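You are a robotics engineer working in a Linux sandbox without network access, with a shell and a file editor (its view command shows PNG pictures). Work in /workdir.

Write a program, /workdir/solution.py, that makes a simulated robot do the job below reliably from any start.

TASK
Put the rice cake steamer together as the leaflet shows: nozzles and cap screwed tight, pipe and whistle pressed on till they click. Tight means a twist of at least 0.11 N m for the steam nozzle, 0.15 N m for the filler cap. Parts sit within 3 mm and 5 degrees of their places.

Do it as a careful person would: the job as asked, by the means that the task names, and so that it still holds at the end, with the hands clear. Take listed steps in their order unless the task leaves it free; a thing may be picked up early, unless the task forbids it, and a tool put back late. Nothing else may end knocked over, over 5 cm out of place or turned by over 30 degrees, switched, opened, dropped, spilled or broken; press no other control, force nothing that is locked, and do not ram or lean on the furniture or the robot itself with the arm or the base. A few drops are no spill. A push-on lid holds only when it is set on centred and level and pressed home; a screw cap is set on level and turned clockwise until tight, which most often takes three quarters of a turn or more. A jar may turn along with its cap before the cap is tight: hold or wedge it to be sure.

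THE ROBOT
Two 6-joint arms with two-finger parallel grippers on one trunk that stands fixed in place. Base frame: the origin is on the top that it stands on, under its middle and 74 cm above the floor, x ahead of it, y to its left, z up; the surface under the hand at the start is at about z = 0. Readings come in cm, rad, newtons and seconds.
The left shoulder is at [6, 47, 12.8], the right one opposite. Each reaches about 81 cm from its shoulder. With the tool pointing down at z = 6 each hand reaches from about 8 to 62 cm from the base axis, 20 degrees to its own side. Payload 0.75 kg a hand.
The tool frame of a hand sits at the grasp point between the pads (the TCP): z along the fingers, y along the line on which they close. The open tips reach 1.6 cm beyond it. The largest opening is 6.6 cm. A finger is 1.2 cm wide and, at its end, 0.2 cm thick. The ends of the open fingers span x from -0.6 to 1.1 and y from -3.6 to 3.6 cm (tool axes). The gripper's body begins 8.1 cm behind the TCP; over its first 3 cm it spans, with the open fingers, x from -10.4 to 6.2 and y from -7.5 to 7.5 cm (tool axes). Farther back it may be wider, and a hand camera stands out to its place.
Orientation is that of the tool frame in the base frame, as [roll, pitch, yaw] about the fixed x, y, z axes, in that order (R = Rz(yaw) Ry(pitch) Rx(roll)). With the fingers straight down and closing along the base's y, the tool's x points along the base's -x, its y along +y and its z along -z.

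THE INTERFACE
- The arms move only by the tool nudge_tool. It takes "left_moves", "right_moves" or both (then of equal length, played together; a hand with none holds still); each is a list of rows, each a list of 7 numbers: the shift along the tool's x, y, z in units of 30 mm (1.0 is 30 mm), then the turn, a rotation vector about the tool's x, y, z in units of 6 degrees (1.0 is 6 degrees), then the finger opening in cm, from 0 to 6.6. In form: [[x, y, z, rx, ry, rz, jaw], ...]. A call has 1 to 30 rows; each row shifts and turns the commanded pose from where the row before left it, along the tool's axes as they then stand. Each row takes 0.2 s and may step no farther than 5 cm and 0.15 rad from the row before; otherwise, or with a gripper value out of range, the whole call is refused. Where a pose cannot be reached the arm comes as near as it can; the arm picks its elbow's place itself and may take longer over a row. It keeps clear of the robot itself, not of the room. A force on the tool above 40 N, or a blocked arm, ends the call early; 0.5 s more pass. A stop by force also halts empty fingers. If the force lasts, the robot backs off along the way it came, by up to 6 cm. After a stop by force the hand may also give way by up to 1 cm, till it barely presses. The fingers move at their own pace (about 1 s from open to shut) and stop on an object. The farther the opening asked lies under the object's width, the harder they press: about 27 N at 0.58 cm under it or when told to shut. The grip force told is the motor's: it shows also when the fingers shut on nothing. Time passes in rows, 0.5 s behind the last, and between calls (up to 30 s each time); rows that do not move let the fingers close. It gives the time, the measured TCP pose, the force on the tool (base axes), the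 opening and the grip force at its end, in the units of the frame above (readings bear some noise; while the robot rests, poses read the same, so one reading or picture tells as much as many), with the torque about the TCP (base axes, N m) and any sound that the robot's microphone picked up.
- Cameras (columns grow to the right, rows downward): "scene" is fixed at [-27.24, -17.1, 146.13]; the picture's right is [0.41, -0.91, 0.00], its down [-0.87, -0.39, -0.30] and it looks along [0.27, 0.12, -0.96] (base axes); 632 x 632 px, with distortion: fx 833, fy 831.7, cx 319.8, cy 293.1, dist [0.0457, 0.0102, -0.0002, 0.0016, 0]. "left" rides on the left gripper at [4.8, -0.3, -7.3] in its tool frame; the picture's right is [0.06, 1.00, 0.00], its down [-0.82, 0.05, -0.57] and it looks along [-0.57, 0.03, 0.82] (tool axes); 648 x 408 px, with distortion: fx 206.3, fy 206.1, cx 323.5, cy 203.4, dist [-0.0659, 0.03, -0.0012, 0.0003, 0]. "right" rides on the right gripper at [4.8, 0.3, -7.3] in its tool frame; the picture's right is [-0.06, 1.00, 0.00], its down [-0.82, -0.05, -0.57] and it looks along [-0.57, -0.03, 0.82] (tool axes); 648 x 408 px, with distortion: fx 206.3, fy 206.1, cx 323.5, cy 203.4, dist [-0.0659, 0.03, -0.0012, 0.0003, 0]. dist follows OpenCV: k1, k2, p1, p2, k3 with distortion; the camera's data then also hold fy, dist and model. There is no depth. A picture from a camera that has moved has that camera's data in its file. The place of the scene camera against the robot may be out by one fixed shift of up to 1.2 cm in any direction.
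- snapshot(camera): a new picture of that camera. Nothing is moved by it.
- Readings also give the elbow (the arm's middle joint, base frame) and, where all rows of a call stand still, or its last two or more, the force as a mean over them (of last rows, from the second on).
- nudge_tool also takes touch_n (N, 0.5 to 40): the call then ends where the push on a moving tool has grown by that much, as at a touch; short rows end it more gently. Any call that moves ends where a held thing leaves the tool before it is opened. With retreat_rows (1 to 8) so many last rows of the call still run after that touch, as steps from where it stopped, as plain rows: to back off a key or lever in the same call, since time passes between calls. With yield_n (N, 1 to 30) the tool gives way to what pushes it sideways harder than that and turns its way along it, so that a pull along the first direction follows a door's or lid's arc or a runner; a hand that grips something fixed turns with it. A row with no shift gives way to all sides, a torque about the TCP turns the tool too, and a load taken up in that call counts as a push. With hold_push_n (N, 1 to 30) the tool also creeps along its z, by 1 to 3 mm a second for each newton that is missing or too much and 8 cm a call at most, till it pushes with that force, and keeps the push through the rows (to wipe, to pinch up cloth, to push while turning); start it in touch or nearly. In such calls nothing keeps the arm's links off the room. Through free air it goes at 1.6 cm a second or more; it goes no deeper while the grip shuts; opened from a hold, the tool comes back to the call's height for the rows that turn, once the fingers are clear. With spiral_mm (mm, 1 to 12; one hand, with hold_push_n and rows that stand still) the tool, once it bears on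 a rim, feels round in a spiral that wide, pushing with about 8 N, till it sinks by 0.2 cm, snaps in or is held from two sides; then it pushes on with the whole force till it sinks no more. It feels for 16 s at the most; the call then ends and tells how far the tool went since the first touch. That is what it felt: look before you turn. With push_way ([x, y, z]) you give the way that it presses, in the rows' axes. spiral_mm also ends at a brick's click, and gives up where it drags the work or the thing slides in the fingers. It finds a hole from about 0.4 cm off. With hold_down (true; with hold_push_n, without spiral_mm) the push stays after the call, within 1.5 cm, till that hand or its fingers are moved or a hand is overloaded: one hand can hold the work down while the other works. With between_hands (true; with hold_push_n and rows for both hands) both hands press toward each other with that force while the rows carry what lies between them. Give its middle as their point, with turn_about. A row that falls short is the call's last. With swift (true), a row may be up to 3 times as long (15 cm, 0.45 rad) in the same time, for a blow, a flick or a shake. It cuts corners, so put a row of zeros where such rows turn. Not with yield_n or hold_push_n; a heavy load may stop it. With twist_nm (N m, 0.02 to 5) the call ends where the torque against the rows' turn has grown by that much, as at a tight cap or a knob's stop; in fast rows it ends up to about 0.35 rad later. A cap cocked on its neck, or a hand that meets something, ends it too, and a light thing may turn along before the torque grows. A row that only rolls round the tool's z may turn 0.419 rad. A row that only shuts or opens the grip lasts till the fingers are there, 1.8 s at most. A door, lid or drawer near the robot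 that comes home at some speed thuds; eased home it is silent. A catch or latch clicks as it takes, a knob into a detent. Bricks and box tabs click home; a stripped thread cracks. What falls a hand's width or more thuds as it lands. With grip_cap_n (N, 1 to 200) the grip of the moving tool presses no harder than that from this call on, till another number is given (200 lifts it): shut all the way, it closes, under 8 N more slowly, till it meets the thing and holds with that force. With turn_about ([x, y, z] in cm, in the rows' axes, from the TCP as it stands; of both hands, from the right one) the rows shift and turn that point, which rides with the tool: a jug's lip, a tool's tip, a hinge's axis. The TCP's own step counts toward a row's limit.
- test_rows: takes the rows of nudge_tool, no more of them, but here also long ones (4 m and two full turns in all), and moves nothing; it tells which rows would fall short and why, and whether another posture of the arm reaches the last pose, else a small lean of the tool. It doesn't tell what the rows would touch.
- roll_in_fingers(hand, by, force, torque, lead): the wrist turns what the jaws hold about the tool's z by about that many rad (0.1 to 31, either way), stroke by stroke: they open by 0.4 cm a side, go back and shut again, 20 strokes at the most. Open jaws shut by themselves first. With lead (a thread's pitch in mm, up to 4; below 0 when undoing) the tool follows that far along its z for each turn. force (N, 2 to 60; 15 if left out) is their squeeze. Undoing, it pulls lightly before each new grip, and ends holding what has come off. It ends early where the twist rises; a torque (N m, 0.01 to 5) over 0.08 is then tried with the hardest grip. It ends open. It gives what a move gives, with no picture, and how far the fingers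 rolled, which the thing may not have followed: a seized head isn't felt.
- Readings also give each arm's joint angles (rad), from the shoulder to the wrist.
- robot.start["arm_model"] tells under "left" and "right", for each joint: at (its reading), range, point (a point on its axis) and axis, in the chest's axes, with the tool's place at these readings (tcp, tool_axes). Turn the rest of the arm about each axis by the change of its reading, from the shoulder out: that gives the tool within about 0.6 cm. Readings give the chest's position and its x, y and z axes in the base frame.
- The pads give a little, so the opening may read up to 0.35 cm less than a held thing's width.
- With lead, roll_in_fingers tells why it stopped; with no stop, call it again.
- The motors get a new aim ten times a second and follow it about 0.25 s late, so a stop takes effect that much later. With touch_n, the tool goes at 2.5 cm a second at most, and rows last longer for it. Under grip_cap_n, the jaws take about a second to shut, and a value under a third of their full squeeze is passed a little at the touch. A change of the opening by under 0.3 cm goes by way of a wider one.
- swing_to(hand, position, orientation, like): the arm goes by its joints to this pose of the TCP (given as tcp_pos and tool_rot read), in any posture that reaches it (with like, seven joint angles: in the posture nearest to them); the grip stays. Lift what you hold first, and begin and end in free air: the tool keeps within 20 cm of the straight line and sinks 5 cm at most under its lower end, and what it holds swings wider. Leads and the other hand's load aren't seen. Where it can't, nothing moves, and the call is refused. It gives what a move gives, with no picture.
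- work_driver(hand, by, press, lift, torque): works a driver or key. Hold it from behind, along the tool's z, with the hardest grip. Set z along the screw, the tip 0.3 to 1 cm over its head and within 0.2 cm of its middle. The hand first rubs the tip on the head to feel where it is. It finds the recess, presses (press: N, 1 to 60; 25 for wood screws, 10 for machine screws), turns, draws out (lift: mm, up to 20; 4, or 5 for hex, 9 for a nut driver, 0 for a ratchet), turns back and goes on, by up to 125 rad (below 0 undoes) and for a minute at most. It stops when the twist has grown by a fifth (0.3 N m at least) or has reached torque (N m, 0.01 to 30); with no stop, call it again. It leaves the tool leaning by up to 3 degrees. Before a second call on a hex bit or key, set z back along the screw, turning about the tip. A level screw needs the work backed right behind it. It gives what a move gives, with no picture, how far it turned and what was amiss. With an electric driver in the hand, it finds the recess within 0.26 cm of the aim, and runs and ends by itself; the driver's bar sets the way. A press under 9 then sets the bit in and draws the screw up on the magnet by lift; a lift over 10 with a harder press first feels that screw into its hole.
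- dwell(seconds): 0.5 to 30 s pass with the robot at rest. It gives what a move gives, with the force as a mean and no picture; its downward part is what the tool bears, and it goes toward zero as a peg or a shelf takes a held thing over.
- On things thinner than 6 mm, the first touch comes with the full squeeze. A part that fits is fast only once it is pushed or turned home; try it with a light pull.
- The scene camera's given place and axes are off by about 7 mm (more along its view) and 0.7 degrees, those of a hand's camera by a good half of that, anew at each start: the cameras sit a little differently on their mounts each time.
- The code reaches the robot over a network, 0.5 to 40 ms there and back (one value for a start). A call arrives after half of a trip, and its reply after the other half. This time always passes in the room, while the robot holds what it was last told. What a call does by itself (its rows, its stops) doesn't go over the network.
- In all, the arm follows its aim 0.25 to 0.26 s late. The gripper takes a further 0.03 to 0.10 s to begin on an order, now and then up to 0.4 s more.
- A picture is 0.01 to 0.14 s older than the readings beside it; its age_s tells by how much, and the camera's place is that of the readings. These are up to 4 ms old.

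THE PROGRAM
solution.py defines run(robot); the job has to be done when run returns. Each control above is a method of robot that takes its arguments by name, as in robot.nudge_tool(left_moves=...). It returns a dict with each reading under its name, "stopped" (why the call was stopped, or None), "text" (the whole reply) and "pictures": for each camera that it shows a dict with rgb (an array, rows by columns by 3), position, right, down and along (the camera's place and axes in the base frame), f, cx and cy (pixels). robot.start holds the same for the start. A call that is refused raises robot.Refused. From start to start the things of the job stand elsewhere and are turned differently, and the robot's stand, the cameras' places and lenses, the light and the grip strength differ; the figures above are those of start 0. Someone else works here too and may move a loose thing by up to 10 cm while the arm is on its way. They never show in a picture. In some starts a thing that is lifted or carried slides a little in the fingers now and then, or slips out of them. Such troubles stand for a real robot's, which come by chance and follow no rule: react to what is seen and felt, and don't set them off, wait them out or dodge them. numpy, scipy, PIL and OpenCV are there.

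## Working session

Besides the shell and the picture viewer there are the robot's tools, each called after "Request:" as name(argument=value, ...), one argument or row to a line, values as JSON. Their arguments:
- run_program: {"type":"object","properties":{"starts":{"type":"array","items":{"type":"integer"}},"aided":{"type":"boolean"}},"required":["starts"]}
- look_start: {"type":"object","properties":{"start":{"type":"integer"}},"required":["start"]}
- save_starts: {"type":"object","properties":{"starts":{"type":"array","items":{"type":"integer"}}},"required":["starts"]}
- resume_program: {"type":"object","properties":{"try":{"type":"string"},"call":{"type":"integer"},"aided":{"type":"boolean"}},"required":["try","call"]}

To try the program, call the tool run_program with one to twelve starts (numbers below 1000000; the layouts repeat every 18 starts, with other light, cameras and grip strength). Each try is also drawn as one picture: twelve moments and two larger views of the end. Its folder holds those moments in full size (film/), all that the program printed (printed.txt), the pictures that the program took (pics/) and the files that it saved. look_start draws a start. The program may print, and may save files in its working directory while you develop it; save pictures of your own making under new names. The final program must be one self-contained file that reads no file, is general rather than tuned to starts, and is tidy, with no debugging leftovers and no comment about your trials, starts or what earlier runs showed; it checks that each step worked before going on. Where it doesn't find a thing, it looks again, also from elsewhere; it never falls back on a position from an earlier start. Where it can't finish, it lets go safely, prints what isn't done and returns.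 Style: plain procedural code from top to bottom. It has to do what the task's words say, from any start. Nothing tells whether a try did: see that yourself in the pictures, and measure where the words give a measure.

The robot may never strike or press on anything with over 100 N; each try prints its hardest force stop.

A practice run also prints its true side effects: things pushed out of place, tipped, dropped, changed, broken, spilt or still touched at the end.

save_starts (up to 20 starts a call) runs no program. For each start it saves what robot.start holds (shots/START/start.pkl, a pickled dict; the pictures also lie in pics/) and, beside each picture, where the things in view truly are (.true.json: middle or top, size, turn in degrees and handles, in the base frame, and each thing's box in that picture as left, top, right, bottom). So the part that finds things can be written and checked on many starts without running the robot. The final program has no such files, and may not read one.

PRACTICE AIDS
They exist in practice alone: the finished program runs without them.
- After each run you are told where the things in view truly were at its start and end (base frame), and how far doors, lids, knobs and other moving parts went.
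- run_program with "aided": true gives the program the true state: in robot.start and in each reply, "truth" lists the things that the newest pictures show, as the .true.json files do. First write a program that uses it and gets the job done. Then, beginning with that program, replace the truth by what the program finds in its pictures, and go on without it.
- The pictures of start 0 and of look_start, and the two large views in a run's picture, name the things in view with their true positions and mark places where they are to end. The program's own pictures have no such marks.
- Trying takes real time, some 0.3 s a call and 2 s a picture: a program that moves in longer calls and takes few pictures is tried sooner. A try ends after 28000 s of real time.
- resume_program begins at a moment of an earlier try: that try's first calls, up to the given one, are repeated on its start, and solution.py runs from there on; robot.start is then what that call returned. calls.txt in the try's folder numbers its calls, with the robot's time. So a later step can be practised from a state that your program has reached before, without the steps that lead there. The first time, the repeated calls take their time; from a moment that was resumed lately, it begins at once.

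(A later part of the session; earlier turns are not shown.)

```bash
cd /workdir; cat src/a_base.py src/b_vision.py
```

```text
"""Assembles the rice cake steamer in the order of its leaflet. Lengths are in cm."""
from itertools import product

import cv2
import numpy as np
from scipy.optimize import least_squares
from scipy.spatial.transform import Rotation

# Every part is a solid of revolution. wall: (radius, height) from the foot up; rims: the corners of
# the wall that show as a crease; tint: middle and spread of log(R/G) and log(G/B) in white light.
BRASS, STEEL = (0.25, 1.0, 0.2, 0.6), (0.0, 0.03, 0.13, 0.2)
SHAPES = {
    "ring": dict(wall=[(1.89, 0), (1.89, 0.48)], bore=1.35, rims=[1], tint=(0.95, 0.2, 0.4, 0.25)),
    "cap": dict(wall=[(1.855, 0), (1.855, 1.98)], bore=0, rims=[1], tint=STEEL),
    "nozzle": dict(wall=[(1.96, 0), (1.96, 1.2), (1.46, 1.201), (1.46, 2.2), (1.21, 2.6)], bore=0, rims=[1, 4],
                   tint=BRASS),
    "pipe": dict(wall=[(0.625, 0), (0.625, 6.5)], bore=0.42, rims=[1], tint=(0.48, 0.52, 0.36, 0.42)),
    "whistle": dict(wall=[(1.08, 0), (1.08, 2.15), (0.49, 2.74)], bore=0.19, rims=[1, 2], tint=STEEL),
    "mould": dict(wall=[(2.04, 0), (2.04, 7.0)], bore=1.51, rims=[1], tint=(0.2, 0.55, 0.15, 0.3)),
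    "lid": dict(wall=[(1.15, 0), (1.45, 0.799), (2.09, 0.8), (2.09, 1.17), (0.82, 1.35), (0.82, 2.95), (0.6, 3.1)],
                bore=0, rims=[3, 4], tint=(0.48, 0.33, 0.22, 0.22)),
    "neck": dict(wall=[(1.31, 0), (1.31, 1.38), (1.05, 1.74)], bore=1.04, rims=[], tint=STEEL),
    "ringed neck": dict(wall=[(1.89, 0), (1.89, 0.48), (1.31, 0.481), (1.31, 1.38), (1.05, 1.74)], bore=1.04, rims=[1],
                        tint=STEEL),
    "stud": dict(wall=[(0.49, 0), (0.49, 0.78), (0.39, 0.95)], bore=0, rims=[], tint=BRASS),
    "spigot": dict(wall=[(0.38, 0), (0.38, 1.1), (0.3, 1.3)], bore=0, rims=[], tint=BRASS),
}
MAT, DECK = 0.8, 8.42  # heights of the mats and of the boiler's top
STUDS = [(-3.41, y) for y in (9.9, 3.3, -3.3, -9.9)]  # in the boiler's frame: x away from the robot
NECK, SPIGOT = (4.0, 6.6), (4.0, -6.6)
SPARE = np.array([3.5, 0, DECK])  # a free spot on the boiler that both hands reach
STOCK = {"right": dict(nozzle=4, ring=1, cap=1, whistle=1, pipe=1), "left": dict(mould=4, lid=4)}
# The leaflet's steps: part, place on the boiler, height of the part's foot above the boiler's top.
JOB = ([("ring", NECK, 0), ("cap", NECK, 0.5)] + [("nozzle", stud, 0) for stud in STUDS]
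       + [("pipe", SPIGOT, 0), ("whistle", SPIGOT, 5.4)]
       + [("mould", stud, 1.17) for stud in STUDS[::-1]] + [("lid", stud, 7.37) for stud in STUDS[::-1]])
THREADS = {"cap": (0.6, 0.15), "nozzle": (0.45, 0.11)}  # depth of the thread, twist that counts as tight (N m)
# How the fingers take a part: radius there, height of their tips above its foot, force.
GRIPS = {"ring": (1.88, 0.12, 25), "cap": (1.87, 0.6, 20), "nozzle": (1.95, 0.35, 20), "pipe": (0.65, 3.5, 40),
         "whistle": (1.08, 0.5, 40), "mould": (2.04, 4.6, 15), "lid": (0.86, 1.65, 12)}
JOINTS = [0, 1, 3, 4, 5, 6]
STIFFNESS = np.array([43, 265, 227, 10.4, 37, 10.4])  # of the joints, N m a radian

inv, norm = np.linalg.inv, np.linalg.norm
arms = {}
world = {}


class Trouble(Exception):
    """A step did not work out."""


# ---------------------------------------------------------------- geometry

def turn(vector):
    return cv2.Rodrigues(np.asarray(vector, float))[0]


def turn_of(R):
    return Rotation.from_matrix(R).as_rotvec()


def frame(position, R=np.eye(3)):
    T = np.eye(4)
    T[:3, :3], T[:3, 3] = R, position
    return T


def apply(T, points):
    return np.asarray(points) @ T[:3, :3].T + T[:3, 3]


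def squared(columns):
    """The rotation matrix nearest to three rounded axes."""
    u, _, vt = np.linalg.svd(np.array(columns).T)
    return u @ vt


def planar(x, y, angle):
    return frame([x, y, 0], turn([0, 0, angle]))


def raised(pose, by):
    return frame([0, 0, by]) @ pose


def pointing(yaw, lean=0):
    """Fingers down, the camera looking towards yaw, and the tips swung that way by lean (degrees)."""
    return turn([0, 0, np.radians(yaw)]) @ turn([0, -np.radians(lean), 0]) @ np.diag([-1.0, 1.0, -1.0])


def height(kind):
    return SHAPES[kind]["wall"][-1][1]


def radius(kind):
    return max(r for r, _ in SHAPES[kind]["wall"])


def foot_of(thing):
    return apply(world["boiler"], thing["at"]) if "at" in thing else thing["foot"]


def stack(seat):
    """What stands on the boiler at a place, from the bottom up."""
    return [fitting for fitting in world["fittings"] if norm(fitting["at"][:2] - seat[:2]) < 1]


def in_sight():
    """The uppermost thing at each place on the boiler."""
    return [fitting for fitting in world["fittings"] if fitting is stack(fitting["at"])[-1]]


# ---------------------------------------------------------------- kinematics

def forward(arm, q):
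    """Tool pose of the nominal arm, with each joint's axis and a point on it."""
    T, axes, points = np.eye(4), [], []
    for axis, point, angle in zip(arm["axes"], arm["points"], q - arm["at"]):
        axes.append(T[:3, :3] @ axis)
        points.append(apply(T, point))
        R = turn(axis * angle)
        T = T @ frame(point - R @ point, R)
    return T @ arm["tool"], np.array(axes), np.array(points)


def inverse(arm, goal, q):
    for _ in range(40):
        T, axes, points = forward(arm, q)
        error = np.r_[goal[:3, 3] - T[:3, 3], 20 * turn_of(goal[:3, :3] @ T[:3, :3].T)]
        if abs(error).max() < 1e-4:
            break
        J = np.c_[np.cross(axes, T[:3, 3] - points), 20 * axes].T
        q = q + np.clip(np.linalg.solve(J.T @ J + 0.01 * np.eye(6), J.T @ error), -0.3, 0.3)
    return q


def true_tool(arm, q):
    """arm['errors'] holds six joint offsets, the shift of the base, and the camera's shift and turn."""
    return arm["base"] @ frame(arm["errors"][6:9]) @ forward(arm, q + arm["errors"][:6])[0]


def true_mount(arm):
    return arm["mount"] @ frame(arm["errors"][9:12], turn(arm["errors"][12:]))


def joints_for(arm, pose, near):
    offsets = arm["errors"][:6]
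    return inverse(arm, frame(-arm["errors"][6:9]) @ inv(arm["base"]) @ pose, near + offsets) - offsets


def note(reply):
    """Takes the readings of a reply over."""
    for hand, arm in arms.items():
        R = Rotation.from_euler("xyz", reply[hand + "_tool_rot"]).as_matrix()
        arm["read"] = frame(reply[hand + "_tcp_pos"], R)
        arm["q"] = inverse(arm, arm["read"], np.array(reply[hand + "_joint angles"])[JOINTS])
        arm["width"] = reply[hand + "_grip_width"]
    world["heard"] += reply.get("heard") or ""
    return reply


def call(control, **arguments):
    try:
        return getattr(world["robot"], control)(**arguments)
    except world["robot"].Refused as refusal:
        raise Trouble("the robot refused: %s" % refusal)


def camera_pose(picture):
    return frame(picture["position"], squared([picture["right"], picture["down"], picture["along"]]))


def set_up(robot):
    world.update(robot=robot, boiler=None, parts=[], heard="", busy=None,
                 fittings=[dict(kind="stud", at=np.r_[place, DECK]) for place in STUDS]
                 + [dict(kind="neck", at=np.r_[NECK, DECK]), dict(kind="spigot", at=np.r_[SPIGOT, DECK])])
    chest = np.array(robot.start["chest position"]) * [0, 0, 1]
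    for hand, side in (("right", -1), ("left", 1)):
        model = robot.start["arm_model"][hand]
        axes = np.array(model["axis"])[JOINTS]
        arms[hand] = dict(hand=hand, side=side, axes=axes / norm(axes, axis=1)[:, None],
                          points=np.array(model["point"])[JOINTS] + chest, at=np.array(model["at"])[JOINTS],
                          range=np.array(model["range"])[JOINTS],
                          tool=frame(model["tcp"] + chest, squared(model["tool_axes"])),
                          errors=np.zeros(15), base=np.eye(4), white=np.ones(3), bias=np.zeros(6), jaw=6.6, held=None)
    note(robot.start)
    for hand, arm in arms.items():
        arm["aim"] = arm["read"]
        arm["mount"] = inv(arm["read"]) @ camera_pose(robot.start["pictures"][hand])


# ---------------------------------------------------------------- seeing

def pixels(view, points):
    X = apply(view["to_camera"], points)
    depth = np.maximum(X[..., 2], 0.5)
    x, y = np.clip(X[..., 0] / depth, -3, 3), np.clip(X[..., 1] / depth, -3, 3)
    k1, k2, p1, p2, k3 = view["dist"]
    r2 = x * x + y * y
    gain = 1 + r2 * (k1 + r2 * (k2 + r2 * k3))
    return np.stack([view["f"] * (x * gain + 2 * p1 * x * y + p2 * (r2 + 2 * x * x)) + view["cx"],
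                     view["fy"] * (y * gain + p1 * (r2 + 2 * y * y) + 2 * p2 * x * y) + view["cy"]], -1)


def sample(image, uv, how=cv2.INTER_LINEAR):
    count = uv.size // 2
    grid = np.resize(uv.astype(np.float32), (count // 256 + 1, 256, 2))
    values = cv2.remap(image, grid, None, how).reshape(-1, *image.shape[2:])
    return values[:count].reshape(*uv.shape[:-1], *image.shape[2:])


def circle(r, z, count):
    angle = np.linspace(0, 2 * np.pi, count, endpoint=False)
    return np.c_[r * np.cos(angle), r * np.sin(angle), np.full(count, z)]


def finger(side, width):
    """Corners of one finger in the tool frame."""
    layers = [(1.55, -0.15, 0.9, 0.15), (-3, -0.9, 1.9, 1.85), (-6, -1.5, 2.4, 3.4)]
    return np.array([[x, side * (width / 2 + out), z] for z, back, front, thick in layers
                     for x in (back, front) for out in (0, thick)])


def blot(view, points, mask):
    hull = cv2.convexHull(pixels(view, points).astype(np.int32))
    cv2.fillConvexPoly(mask, hull, 0)
    cv2.polylines(mask, [hull], True, 0, 7)


def develop(arm, view):
    """Gives a picture its calibrated pose, colour layers and the mask of what the fingers leave free."""
    view["tool"] = true_tool(arm, view["q"])
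    view["eye"] = view["tool"] @ true_mount(arm)
    view["to_camera"] = inv(view["eye"])
    R, G, B = cv2.split(view["rgb"] / arm["white"].astype(np.float32))
    view["layers"] = np.dstack([(R + G + B) / 5, (R - G) * 1.2, (R + G) / 2 - B])
    view["tint"] = np.dstack([np.log((R + 6) / (G + 6)), np.log((G + 6) / (B + 6)), view["rgb"].max(2)])
    view["free"] = np.zeros(R.shape, np.uint8)
    view["free"][3:-3, 3:-3] = 1
    for side in (-1, 1):
        blot(view, apply(view["tool"], finger(side, view["width"])), view["free"])
    return view


def look(arm):
    view = dict(call("snapshot", camera=arm["hand"])["pictures"][arm["hand"]])
    view.update(q=inverse(arm, camera_pose(view) @ inv(arm["mount"]), arm["q"]), width=arm["width"])
    return develop(arm, view)


def outline(kind, eye):
    """Points and tangents of the edges of a part that show from eye, all in the part's frame."""
    shape = SHAPES[kind]
    wall, bore, top = np.array(shape["wall"]), shape["bore"], height(kind)
    rims = [(r, z, k in shape["rims"]) for k, (r, z) in enumerate(wall)] + [(bore, top, True)] * (bore > 0)
    points, tangents, creases = [], [], []
    for r, z, crease in rims:
        points.append(circle(r, z, int(14 + 24 * r)))
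        tangents.append(np.cross([0, 0, 1 / r], points[-1]))
        creases += [crease] * len(points[-1])
    for (r0, z0), (r1, z1) in zip(wall, wall[1:]):
        cosine = (r0 + (r1 - r0) / (z1 - z0) * (eye[2] - z0)) / (norm(eye[:2]) + 1e-6)
        if z1 - z0 > 0.25 and abs(cosine) < 1:
            count = int(1 + 4 * (z1 - z0))
            for angle in np.arctan2(eye[1], eye[0]) + np.arccos(cosine) * np.array([1, -1]):
                A, B = (np.array([r * np.cos(angle), r * np.sin(angle), z]) for r, z in ((r0, z0), (r1, z1)))
                points.append(A + (np.arange(count)[:, None] + 0.5) / count * (B - A))
                tangents.append(np.tile((B - A) / norm(B - A), (count, 1)))
                creases += [False] * count
    points, tangents = np.vstack(points), np.vstack(tangents)
    sight = (points - eye) / norm(points - eye, axis=1)[:, None]
    steps = np.geomspace(0.06, 7, 22)
    X = points[:, None] + np.r_[-steps, steps][:, None] * sight[:, None]
    r, z = np.hypot(X[..., 0], X[..., 1]), X[..., 2]
    solid = (z > 0.005) & (z < top - 0.005) & (r < np.interp(z, wall[:, 1], wall[:, 0]) - 0.005) & (r > bore * 1.01)
    shows = ~solid[:, :22].any(1) & (~solid[:, 22:].any(1) | creases)
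    return points[shows], tangents[shows]


def contour(view, kind, pose):
    """The outline of a part at pose: its points in the part's frame, their pixels and normals."""
    points, tangents = outline(kind, apply(inv(pose), view["eye"][:3, 3]))
    uv = pixels(view, apply(pose, points))
    along = pixels(view, apply(pose, points + 0.02 * tangents)) - uv
    return points, uv, along[:, ::-1] * [1, -1] / (norm(along, axis=1)[:, None] + 1e-9)


def tinted(view, kind, pose, shifts):
    """The share of a part's body that has its colour, for each shift of the pose."""
    shape = SHAPES[kind]
    wall = np.array(shape["wall"])
    body = np.vstack([circle(0.6 * np.interp(z, wall[:, 1], wall[:, 0]) + 0.4 * shape["bore"], z, 8)
                      for z in np.array([0.2, 0.55, 0.9]) * height(kind)])
    uv = pixels(view, apply(pose, body) + shifts[:, None])
    tint, free = sample(view["tint"], uv), sample(view["free"], uv)
    trust = np.clip(tint[..., 2:] / 150, 0.45, 1)  # shade has a colour of its own
    off = ((trust * (tint[..., :2] - shape["tint"][:2]) / shape["tint"][2:]) ** 2).sum(-1)
    return (np.maximum(1 / (1 + off ** 2), 0.4 * (tint[..., 2] > 250)) * free).sum(1) / np.maximum(free.sum(1), 10)


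def nearest_edges(view, uv, normals, reach):
    """Distance along each normal to the likeliest edge, and that edge's strength."""
    steps = np.arange(-reach - 1, reach + 1.01, 0.25)
    line = uv[:, None] + steps[:, None] * normals[:, None]
    along = normals[:, None, ::-1] * [1, -1]
    profile = sum(sample(view["layers"], line + k * along, cv2.INTER_CUBIC) for k in (-0.8, 0, 0.8)) / 3
    slope, steps = norm(profile[:, 6:] - profile[:, :-6], axis=2), steps[4:-4]
    before, here, after = slope[:, :-2], slope[:, 1:-1], slope[:, 2:]
    merit = ((here >= after) & (here > before)) * np.sqrt(here) * np.exp(-0.5 * (steps / reach) ** 2)
    best = np.arange(len(uv)), merit.argmax(1)
    shift = 0.125 * (before - after) / np.minimum(before - 2 * here + after, -1e-6)
    return steps[best[1]] + np.clip(shift[best], -0.2, 0.2), here[best] * (merit[best] > 0)


def fit(view, kind, pose, slack, reaches=(2.5, 1.5, 1.25)):
    """Moves a part's pose onto the edges in the picture. slack: how far it may shift and turn along and
    about its own axes. Returns the pose, the share of its free outline that met an edge, and the free share."""
    middle = frame([0, 0, height(kind) / 2])
    first, change = pose @ middle, np.zeros(6)
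    for reach in reaches:
        points, uv, normals = contour(view, kind, pose)
        free = sample(view["free"], uv, cv2.INTER_NEAREST) > 0
        if free.sum() < 12:
            return pose, 0, 0
        points, uv, normals = points[free], uv[free], normals[free]
        gaps, strength = nearest_edges(view, uv, normals, reach)
        nudged = [pose @ middle @ frame(d[:3], turn(d[3:])) @ inv(middle) for d in 1e-3 * np.eye(6)]
        J = np.array([((pixels(view, apply(T, points)) - uv) * normals).sum(1) for T in nudged]).T * 1e3 * slack
        step = np.zeros(6)
        for _ in range(4):
            miss = gaps - J @ step
            weight = strength / (strength + 15) / (1 + (2 * miss / reach) ** 2)
            step = np.linalg.solve((J.T * weight) @ J + np.eye(6), (J.T * weight) @ gaps - change)
        change += step
        pose = first @ frame((change * slack)[:3], turn((change * slack)[3:])) @ inv(middle)
    return pose, np.mean(strength / (strength + 6) / (1 + (miss / 0.8) ** 2)), free.mean()


def best_shift(view, kind, pose, shifts):
    """Of the given shifts, the one that lays a part's colour and outline best on the picture."""
    colour = tinted(view, kind, pose, shifts)
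    if colour.max() < 0.3:
        return None
    shifts, colour = shifts[colour >= 0.3], colour[colour >= 0.3]
    points, _, normals = contour(view, kind, pose)
    thin = 1 + len(points) // 60
    uv, normals = pixels(view, apply(pose, points[::thin]) + shifts[:, None]), 1.3 * normals[::thin]
    across, along = (norm(sample(view["layers"], uv + d) - sample(view["layers"], uv - d), axis=2)
                     for d in (normals, normals[:, ::-1] * [1, -1]))
    free = sample(view["free"], uv, cv2.INTER_NEAREST)
    edge = (free * (across - along) / (across + along + 15)).sum(1) / np.maximum(free.sum(1), 0.7 * len(normals))
    return shifts[np.argmax(edge * np.sqrt(colour))] if edge.max() > 0.15 else None


def grid(span, step):
    ticks = np.arange(-np.floor(span / step), span / step + 1e-6) * step
    return np.array([[x, y, 0] for x in ticks for y in ticks])


def locate(view, kind, near, span=1.5):
    """Foot and quality of an upright part within span of a place, or None."""
    shift = best_shift(view, kind, frame(near), grid(span, norm(near - view["eye"][:3, 3]) / view["f"] * 1.6))
    if shift is None:
        return None
    pose, quality, free = fit(view, kind, frame(near + shift), np.array([1, 1, 0, 0, 0, 0]))
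    colour = tinted(view, kind, pose, np.zeros((1, 3)))[0]
    return (pose[:3, 3], quality, free, colour) if quality > 0.3 and free > 0.6 and colour > 0.3 else None


def detect(view, kind, z, span=24):
    """Feet of all upright parts of a kind that stand at height z in the picture, the clearest first."""
    tiles = grid(span, 3) + np.r_[view["eye"][:2, 3], z]
    tiles = tiles[norm(tiles - view["eye"][:3, 3], axis=1) < 36]
    tiles = tiles[sample(view["free"], pixels(view, tiles + [0, 0, height(kind) / 2]), cv2.INTER_NEAREST) > 0]
    tiles = tiles[tinted(view, kind, np.eye(4), (tiles[:, None] + grid(1.5, 0.5)).reshape(-1, 3))
                  .reshape(len(tiles), -1).max(1) > 0.25] if len(tiles) else tiles
    found = []
    for hit in sorted(filter(None, (locate(view, kind, tile, 1.6) for tile in tiles)), key=lambda hit: -hit[1]):
        if all(norm(hit[0] - other[0]) > 1.6 * radius(kind) for other in found):
            found.append(hit)
    return found
```

```bash
cd /workdir; cat src/c_calib.py src/d_motion.py
```

```text
# ---------------------------------------------------------------- finding the boiler, calibrating

def match_boiler(view, stretch):
    """Finds the pattern of the boiler's fittings anywhere in a picture whose scale may be out by stretch.
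    Returns the boiler's pose and the pairs of fitting and seen foot, or None."""
    fittings = in_sight()
    seen = {}
    for fitting in fittings:
        key = fitting["kind"], round(fitting["at"][2], 1)
        seen[key] = seen.get(key) or detect(view, *key)[:9]
    pairs = [(k, *hit[:2]) for k, f in enumerate(fittings) for hit in seen[f["kind"], round(f["at"][2], 1)]]
    index, quality = np.array([p[0] for p in pairs]), np.array([p[2] for p in pairs])
    model = np.array([complex(*fittings[k]["at"][:2]) for k in index])
    found = np.array([complex(*p[1][:2]) for p in pairs])
    best = (0, None)
    for i, j in zip(*np.nonzero(index[:, None] < index)):
        factor = (found[j] - found[i]) / (model[j] - model[i])
        if abs(abs(factor) - 1) < stretch and abs(np.angle(factor)) < 0.9:
            origin = found[i] - factor * model[i]
            merit = quality * np.maximum(1 - (abs(origin + factor * model - found) / (0.3 + 4 * stretch)) ** 2, 0)
            chosen = [np.argmax(merit * (index == k)) for k in set(index[merit > 0])]
            if len(chosen) >= 3 and np.ptp(model[chosen].real) > 1 and merit[chosen].sum() > max(best[0], 1.5):
                best = merit[chosen].sum(), (planar(origin.real, origin.imag, np.angle(factor)),
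                                             [(fittings[index[n]], pairs[n][1]) for n in chosen])
    return best[1]


def sighting(view, thing, foot):
    return view, thing, pixels(view, foot + [0, 0, height(thing["kind"]) / 2])


def adjust(arm, sightings, parts):
    """Fits the arm's errors, the boiler's pose and the places of the parts to all sightings at once.
    Returns what is left over, in pixels."""
    spread = np.r_[np.radians([1, 3, 3, 3, 3, 3]), 0.7, 0.4, 0.12, 0.4, 0.4, 0.4, np.radians([0.5, 0.5, 0.5])]
    views = list({id(view): view for view, _, _ in sightings}.values())

    def misses(x):
        arm["errors"], world["boiler"] = x[:15] * spread, planar(*x[15:18])
        for part, place in zip(parts, x[18:].reshape(-1, 2)):
            part["foot"] = np.r_[place, part["foot"][2]]
        for view in views:
            view["to_camera"] = inv(true_tool(arm, view["q"]) @ true_mount(arm))
        return np.ravel([sighting(view, thing, foot_of(thing))[2] - uv for view, thing, uv in sightings])

    B = world["boiler"]
    x = np.concatenate([arm["errors"] / spread, B[:2, 3], [np.arctan2(B[1, 0], B[0, 0])]]
                       + [part["foot"][:2] for part in parts])
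    for scale in (5, 1.5, 0.6):
        weight = 1 / np.sqrt(1 + (misses(x) / scale) ** 2) if scale < 5 else 1
        x = least_squares(lambda x: np.r_[misses(x) * weight, 0.3 * x[:15]], x, loss="soft_l1", ftol=1e-3).x
    left = norm(misses(x).reshape(-1, 2), axis=1)
    for view in views:
        develop(arm, view)
    return left


def gather(views, stock, levels, apart, known=()):
    """The parts that several pictures agree on, to within apart; stock names each kind and how many to look for."""
    clusters = []
    for kind, level in ((kind, level) for kind in stock for level in levels(kind)):
        for foot, quality, *_ in (hit for view in views for hit in detect(view, kind, level)):
            same = [c for c in clusters if c["kind"] == kind and c["foot"][2] == level and norm(c["foot"] - foot) < apart]
            if same:
                same[0]["merit"] += quality ** 3
            elif on_boiler(foot) == (level == DECK):
                clusters.append(dict(kind=kind, foot=np.r_[foot[:2], level], merit=quality ** 3))
    parts = []
    for cluster in sorted(clusters, key=lambda c: -c["merit"]):
        if (cluster["merit"] > 0.2 and sum(p["kind"] == cluster["kind"] for p in parts) < stock[cluster["kind"]]
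                and all(norm((foot_of(p) - cluster["foot"])[:2]) > 2 for p in [*parts, *known])):
            parts.append(cluster)
    return parts


def on_boiler(point):
    return bool((abs(apply(inv(world["boiler"]), point)[:2]) < [7.5, 13.5]).all())


def sight_all(views, things):
    return [sighting(view, thing, hit[0]) for view in views for thing in things
            if norm(foot_of(thing) - view["eye"][:3, 3]) < 36
            for hit in [locate(view, thing["kind"], foot_of(thing), 0.6)] if hit and hit[1] > 0.42 and hit[2] > 0.85]


def solve_survey(arm, mat_views, boiler_views, stock):
    """Calibrates an arm from its survey pictures. Returns the loose parts, or None if they disagree."""
    views = mat_views + boiler_views
    colours = np.vstack([view["rgb"][:160:4, ::4].reshape(-1, 3) for view in views]).astype(float)
    colours = colours[(colours.min(1) > np.percentile(colours.min(1), 60)) & (colours.max(1) < 245)]
    arm["white"] = np.median(colours / colours[:, 1:2], axis=0)
    matches = [(view, match_boiler(develop(arm, view), 0.15)) for view in boiler_views]
    matches = [(view, *match) for view, match in matches if match]
    if len(matches) < 3:
        return None
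    middle = np.median([pose[:2, 3] for _, pose, _ in matches], axis=0)
    matches = sorted((m for m in matches if norm(m[1][:2, 3] - middle) < 5), key=lambda m: -len(m[2]))
    if len(matches) < 3:
        return None
    world["boiler"] = matches[0][1]
    adjust(arm, [sighting(view, *pair) for view, _, pairs in matches for pair in pairs], [])
    parts = gather([develop(arm, view) for view in mat_views], stock, lambda kind: [MAT + 0.8 * (kind == "ring")], 1.0)
    for _ in range(2):
        sightings = sight_all([develop(arm, view) for view in views], world["fittings"] + parts)
        parts = [part for part in parts if any(thing is part for _, thing, _ in sightings)]
        left = adjust(arm, sightings, parts)
    trace("calibrated", np.percentile(left, [50, 90]), len(left), np.degrees(arm["errors"][:6]))
    return parts if np.sum(left < 1) > 25 else None


# ---------------------------------------------------------------- moving

YAWS = np.arange(-180, 180, 6)


def tool_now(arm):
    return true_tool(arm, arm["q"])


def reach_of(arm, pose):
    """The vector from the shoulder to the wrist."""
    return apply(inv(arm["base"]) @ pose, [0, 0, -20]) - arm["points"][1]


def posture(arm, pose):
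    """Joint readings for a tool pose, elbow up and the wrist not wound round."""
    wrist = reach_of(arm, pose)
    q = np.array([np.arctan2(wrist[1], wrist[0]) * arm["axes"][0][2], 0, 1.6, 0, 1.4, 0])
    T, axes, _ = forward(arm, q)
    D = T[:3, :3].T @ pose[:3, :3]
    q[5] = np.arctan2(D[1, 0] - D[0, 1], D[0, 0] + D[1, 1]) * (axes[5] @ T[:3, 2])
    return joints_for(arm, pose, q)


def lead(arm, q, way, push):
    """How far each joint's command must run ahead of it: against sag, against friction if it is to move
    the given way, and to push down with so many newtons."""
    T, axes, points = forward(arm, q)
    lever = norm((T[:3, 3] - points[0])[:2])
    sag = np.radians([0, 0.029 * lever - 0.22, 0.4, 0, 0, 0])
    friction = np.radians([0.15, 0.5 + 0.0113 * lever, 0.4, 0.2, 0.25, 0.25])
    load = -push * np.cross(axes, T[:3, 3] - points)[:, 2] / 100
    return arm["bias"] - sag + way * friction + load / STIFFNESS


def aim_afresh(arm):
    """Makes the commanded pose known again by giving it outright."""
    pose = forward(arm, arm["q"] + lead(arm, arm["q"], 0, 0))[0]
    arm["aim"] = arm["read"]
    note(call("swing_to", hand=arm["hand"], position=pose[:3, 3].tolist(),
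              orientation=Rotation.from_matrix(pose[:3, :3]).as_euler("xyz").tolist()))
    arm["aim"] = pose


def send(arm, commands, **options):
    """Plays a list of commanded joint angles, one or more rows each."""
    rows = []
    for q in commands:
        start, end = arm["aim"], forward(arm, q)[0]
        shift, swing = end[:3, 3] - start[:3, 3], turn_of(start[:3, :3].T @ end[:3, :3])
        count = 1 + int(max(norm(shift) / 4.8, norm(swing) / 0.145))
        for k in range(count):
            local = (start[:3, :3] @ turn(swing * k / count)).T @ shift
            rows.append([*(local / count / 3).tolist(), *(np.degrees(swing) / count / 6).tolist(), float(arm["jaw"])])
        arm["aim"] = end
    for k in range(0, len(rows), 30):
        reply = note(call("nudge_tool", **{arm["hand"] + "_moves": rows[k:k + 30]}, **options))
        if "out of reach" in reply["text"]:
            reply["stopped"] = "out of reach"
        if reply["stopped"]:
            trace("  STOPPED", reply["stopped"][:90])
            aim_afresh(arm)
            break
    return reply


def line(arm, q0, q1, count):
    """Tool poses on the straight line between two postures, turning as the joints would."""
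    start, end = true_tool(arm, q0)[:3, 3], true_tool(arm, q1)[:3, 3]
    return [frame(start + s * (end - start), true_tool(arm, q0 + s * (q1 - q0))[:3, :3])
            for s in np.arange(1, count + 1) / count]


def move(arm, *goals, pace=2.5, push=0, **options):
    """Straight lines through the goals at pace cm a row, with sag and friction allowed for."""
    q, commands = arm["q"], []
    for goal in goals:
        q1 = posture(arm, goal)
        if norm(true_tool(arm, q1) - goal) > 0.5 or (q1 != np.clip(q1, *arm["range"].T)).any():
            raise Trouble("a place is out of the %s hand's reach" % arm["hand"])
        length = max(norm(goal[:3, 3] - true_tool(arm, q)[:3, 3]) / pace, abs(q1 - q).max() / 0.13)
        count = 1 + int(length)
        for pose in line(arm, q, q1, count):
            before, q = q, joints_for(arm, pose, q)
            way = np.sign(q - before) * (abs(q - before) > 5e-4 / count)
            commands.append(q + lead(arm, q, way, push))
    commands += [commands[-1], q + lead(arm, q, way * (push > 0), push)]
    reply = send(arm, commands, **options)
    arm["miss"] = (q - arm["q"]) * (way != 0)
    return reply


def go(arm, *goals, **options):
    stopped = move(arm, *goals, **options)["stopped"]
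    if stopped:
        raise Trouble("the %s hand was stopped on its way" % arm["hand"])


def settle(arm, goal, across=0.06, along=0.12, pace=1.2):
    """Goes to a pose in free air and corrects until the tool is within the given distances of it."""
    for attempt in range(8):
        go(arm, goal, pace=pace)
        now = tool_now(arm)
        off, tilt = now[:3, 3] - goal[:3, 3], norm(np.cross(now[:3, 2], goal[:3, 2]))
        arm["bias"] = arm["bias"] + 0.5 * np.clip(arm["miss"], -0.015, 0.015)
        slack = 1 + attempt / 4
        if norm(off[:2]) < across * slack and abs(off[2]) < along * slack and tilt < 0.012 * slack:
            return
    trace("  unsettled", off, np.degrees(tilt))
    if norm(off) > 0.5:
        raise Trouble("the hand does not get to its place")


def set_jaw(arm, opening, force=200):
    arm["jaw"] = opening
    rows = [[0, 0, 0, 0, 0, 0, float(opening)]] * 3
    return note(call("nudge_tool", **{arm["hand"] + "_moves": rows}, grip_cap_n=force))


def hand_points(arm, opening):
    """Points on the fingers, the rail, both camera blocks and the held part, in the tool frame."""
    points = [finger(-1, opening), finger(1, opening), (finger(-1, opening)[:4] * 2 + finger(-1, opening)[4:8]) / 3,
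              (finger(1, opening)[:4] * 2 + finger(1, opening)[4:8]) / 3,
              [[x, y, -8.1] for x in (-3.2, 3.2) for y in (-7.5, -5, -2.5, 0, 2.5, 5, 7.5)],
              [[x, y, -6.7] for x in (4, 6.3) for y in (-1.5, 1.5)],
              [[x, y, z] for x in (-7, -10.4) for y in (-2.3, 2.3) for z in (-10.5, -15)]]
    if arm["held"]:
        part = arm["held"]
        points += [apply(part["grip"], circle(radius(part["kind"]), z, 8)) for z in (0, height(part["kind"]))]
    return np.vstack(points)


def room(arm, poses, opening, ignore=()):
    """The least distance of the hand from anything around at any of the poses, or from being out of reach."""
    shape = hand_points(arm, opening)
    points = np.vstack([apply(pose, shape) for pose in poses])
    posts = [(0, 0, 5, 9), (-1, 0, 3.5, 60)]
    for other in arms.values():
        posts += [(*other["points"][0][:2], 10, 3), (*other["points"][0][:2], 5.5, 15)]
    posts += [(*foot_of(t)[:2], radius(t["kind"]), foot_of(t)[2] + height(t["kind"]))
              for t in world["parts"] + world["fittings"] if t is not arm["held"] and not any(t is i for i in ignore)]
    posts = np.array(posts)
    gaps = np.maximum(norm(points[:, None, :2] - posts[:, :2], axis=2) - posts[:, 2], points[:, 2:] - posts[:, 3])
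    boiler = (abs(apply(inv(world["boiler"]), points)) - [7.5, 15.5, DECK]).max(1)
    leaflet = np.max([33 + 0.25 * points[:, 2] - points[:, 0], abs(points[:, 1]) - 36, points[:, 2] - 25], axis=0)
    reach = [min(59.5 - norm(w), norm(w[:2]) - 7) for w in (reach_of(arm, pose) for pose in poses)]
    return min(gaps.min(), boiler.min() + 1.5 * on_boiler(poses[0][:3, 3]), leaflet.min(), *reach)


def travel(arm, goal):
    """Up, across and down to a pose, no higher than it takes to keep clear of everything."""
    start = tool_now(arm)
    path = [start] + line(arm, arm["q"], posture(arm, goal), 16)
    best = None
    for up, down in sorted(((u, d) for u in range(0, 21, 2) for d in range(0, 21, 2)), key=sum):
        free = room(arm, [raised(T, up + (down - up) * k / 16) for k, T in enumerate(path)], max(arm["width"], arm["jaw"]))
        if best is None or free > best[0] + 0.2:
            best = free, up, down
        if free > 2:
            break
    free, up, down = best
    trace("  travel", goal[:3, 3].round(1), "room %.1f" % free, up, down) if free < 1.5 else 0
    go(arm, *[raised(start, up)] * (up > 0), *[raised(goal, down)] * (down > 0), goal)


def allowed(arm, poses, margin=0.8):
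    """Whether the robot itself can take the hand through the poses, and a margin nearer to its shoulder."""
    inward = -reach_of(arm, poses[-1]) * [1, 1, 0]
    spare = frame(margin * (inward / norm(inward) - [0, 0, 1])) @ poses[-1]
    path = line(arm, arm["q"], posture(arm, raised(poses[0], 4)), 3)[:2] + list(poses) + [spare]
    aims = [arm["aim"]] + [forward(arm, posture(arm, pose))[0] for pose in path]
    steps = [inv(a) @ b for a, b in zip(aims, aims[1:])]
    rows = [[*(D[:3, 3] / 3).tolist(), *(np.degrees(turn_of(D[:3, :3])) / 6).tolist(), float(arm["jaw"])] for D in steps]
    text = call("test_rows", **{arm["hand"] + "_moves": rows})["text"]
    return not any("row %d" % k in text for k in range(3, len(rows) + 1))


def best_yaw(arm, poses_for, opening, ignore, yaws, margin=0.8):
    """The yaw at which the poses leave most room and are easy on the wrist, or None if none will do."""
    ranked = []
    for yaw in yaws:
        poses = poses_for(yaw)
        q = posture(arm, poses[0])
        free = room(arm, poses, opening, ignore)
        if free > -0.3 and abs(q[5]) < 2.85 and abs(q[4]) > 0.35 and q[2] < 3.0:
            cramped = max(0, 18 - norm(reach_of(arm, poses[0])[:2]))
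            ranked.append((min(free, 1.5) - 0.2 * abs(q[5]) - 0.3 * abs(q[3]) - 0.1 * cramped, yaw, free))
    for _, yaw, free in sorted(ranked, reverse=True):
        if allowed(arm, poses_for(yaw), margin):
            trace("  yaw", yaw, "room %.1f" % free) if free < 1 else 0
            return yaw
    return None
```

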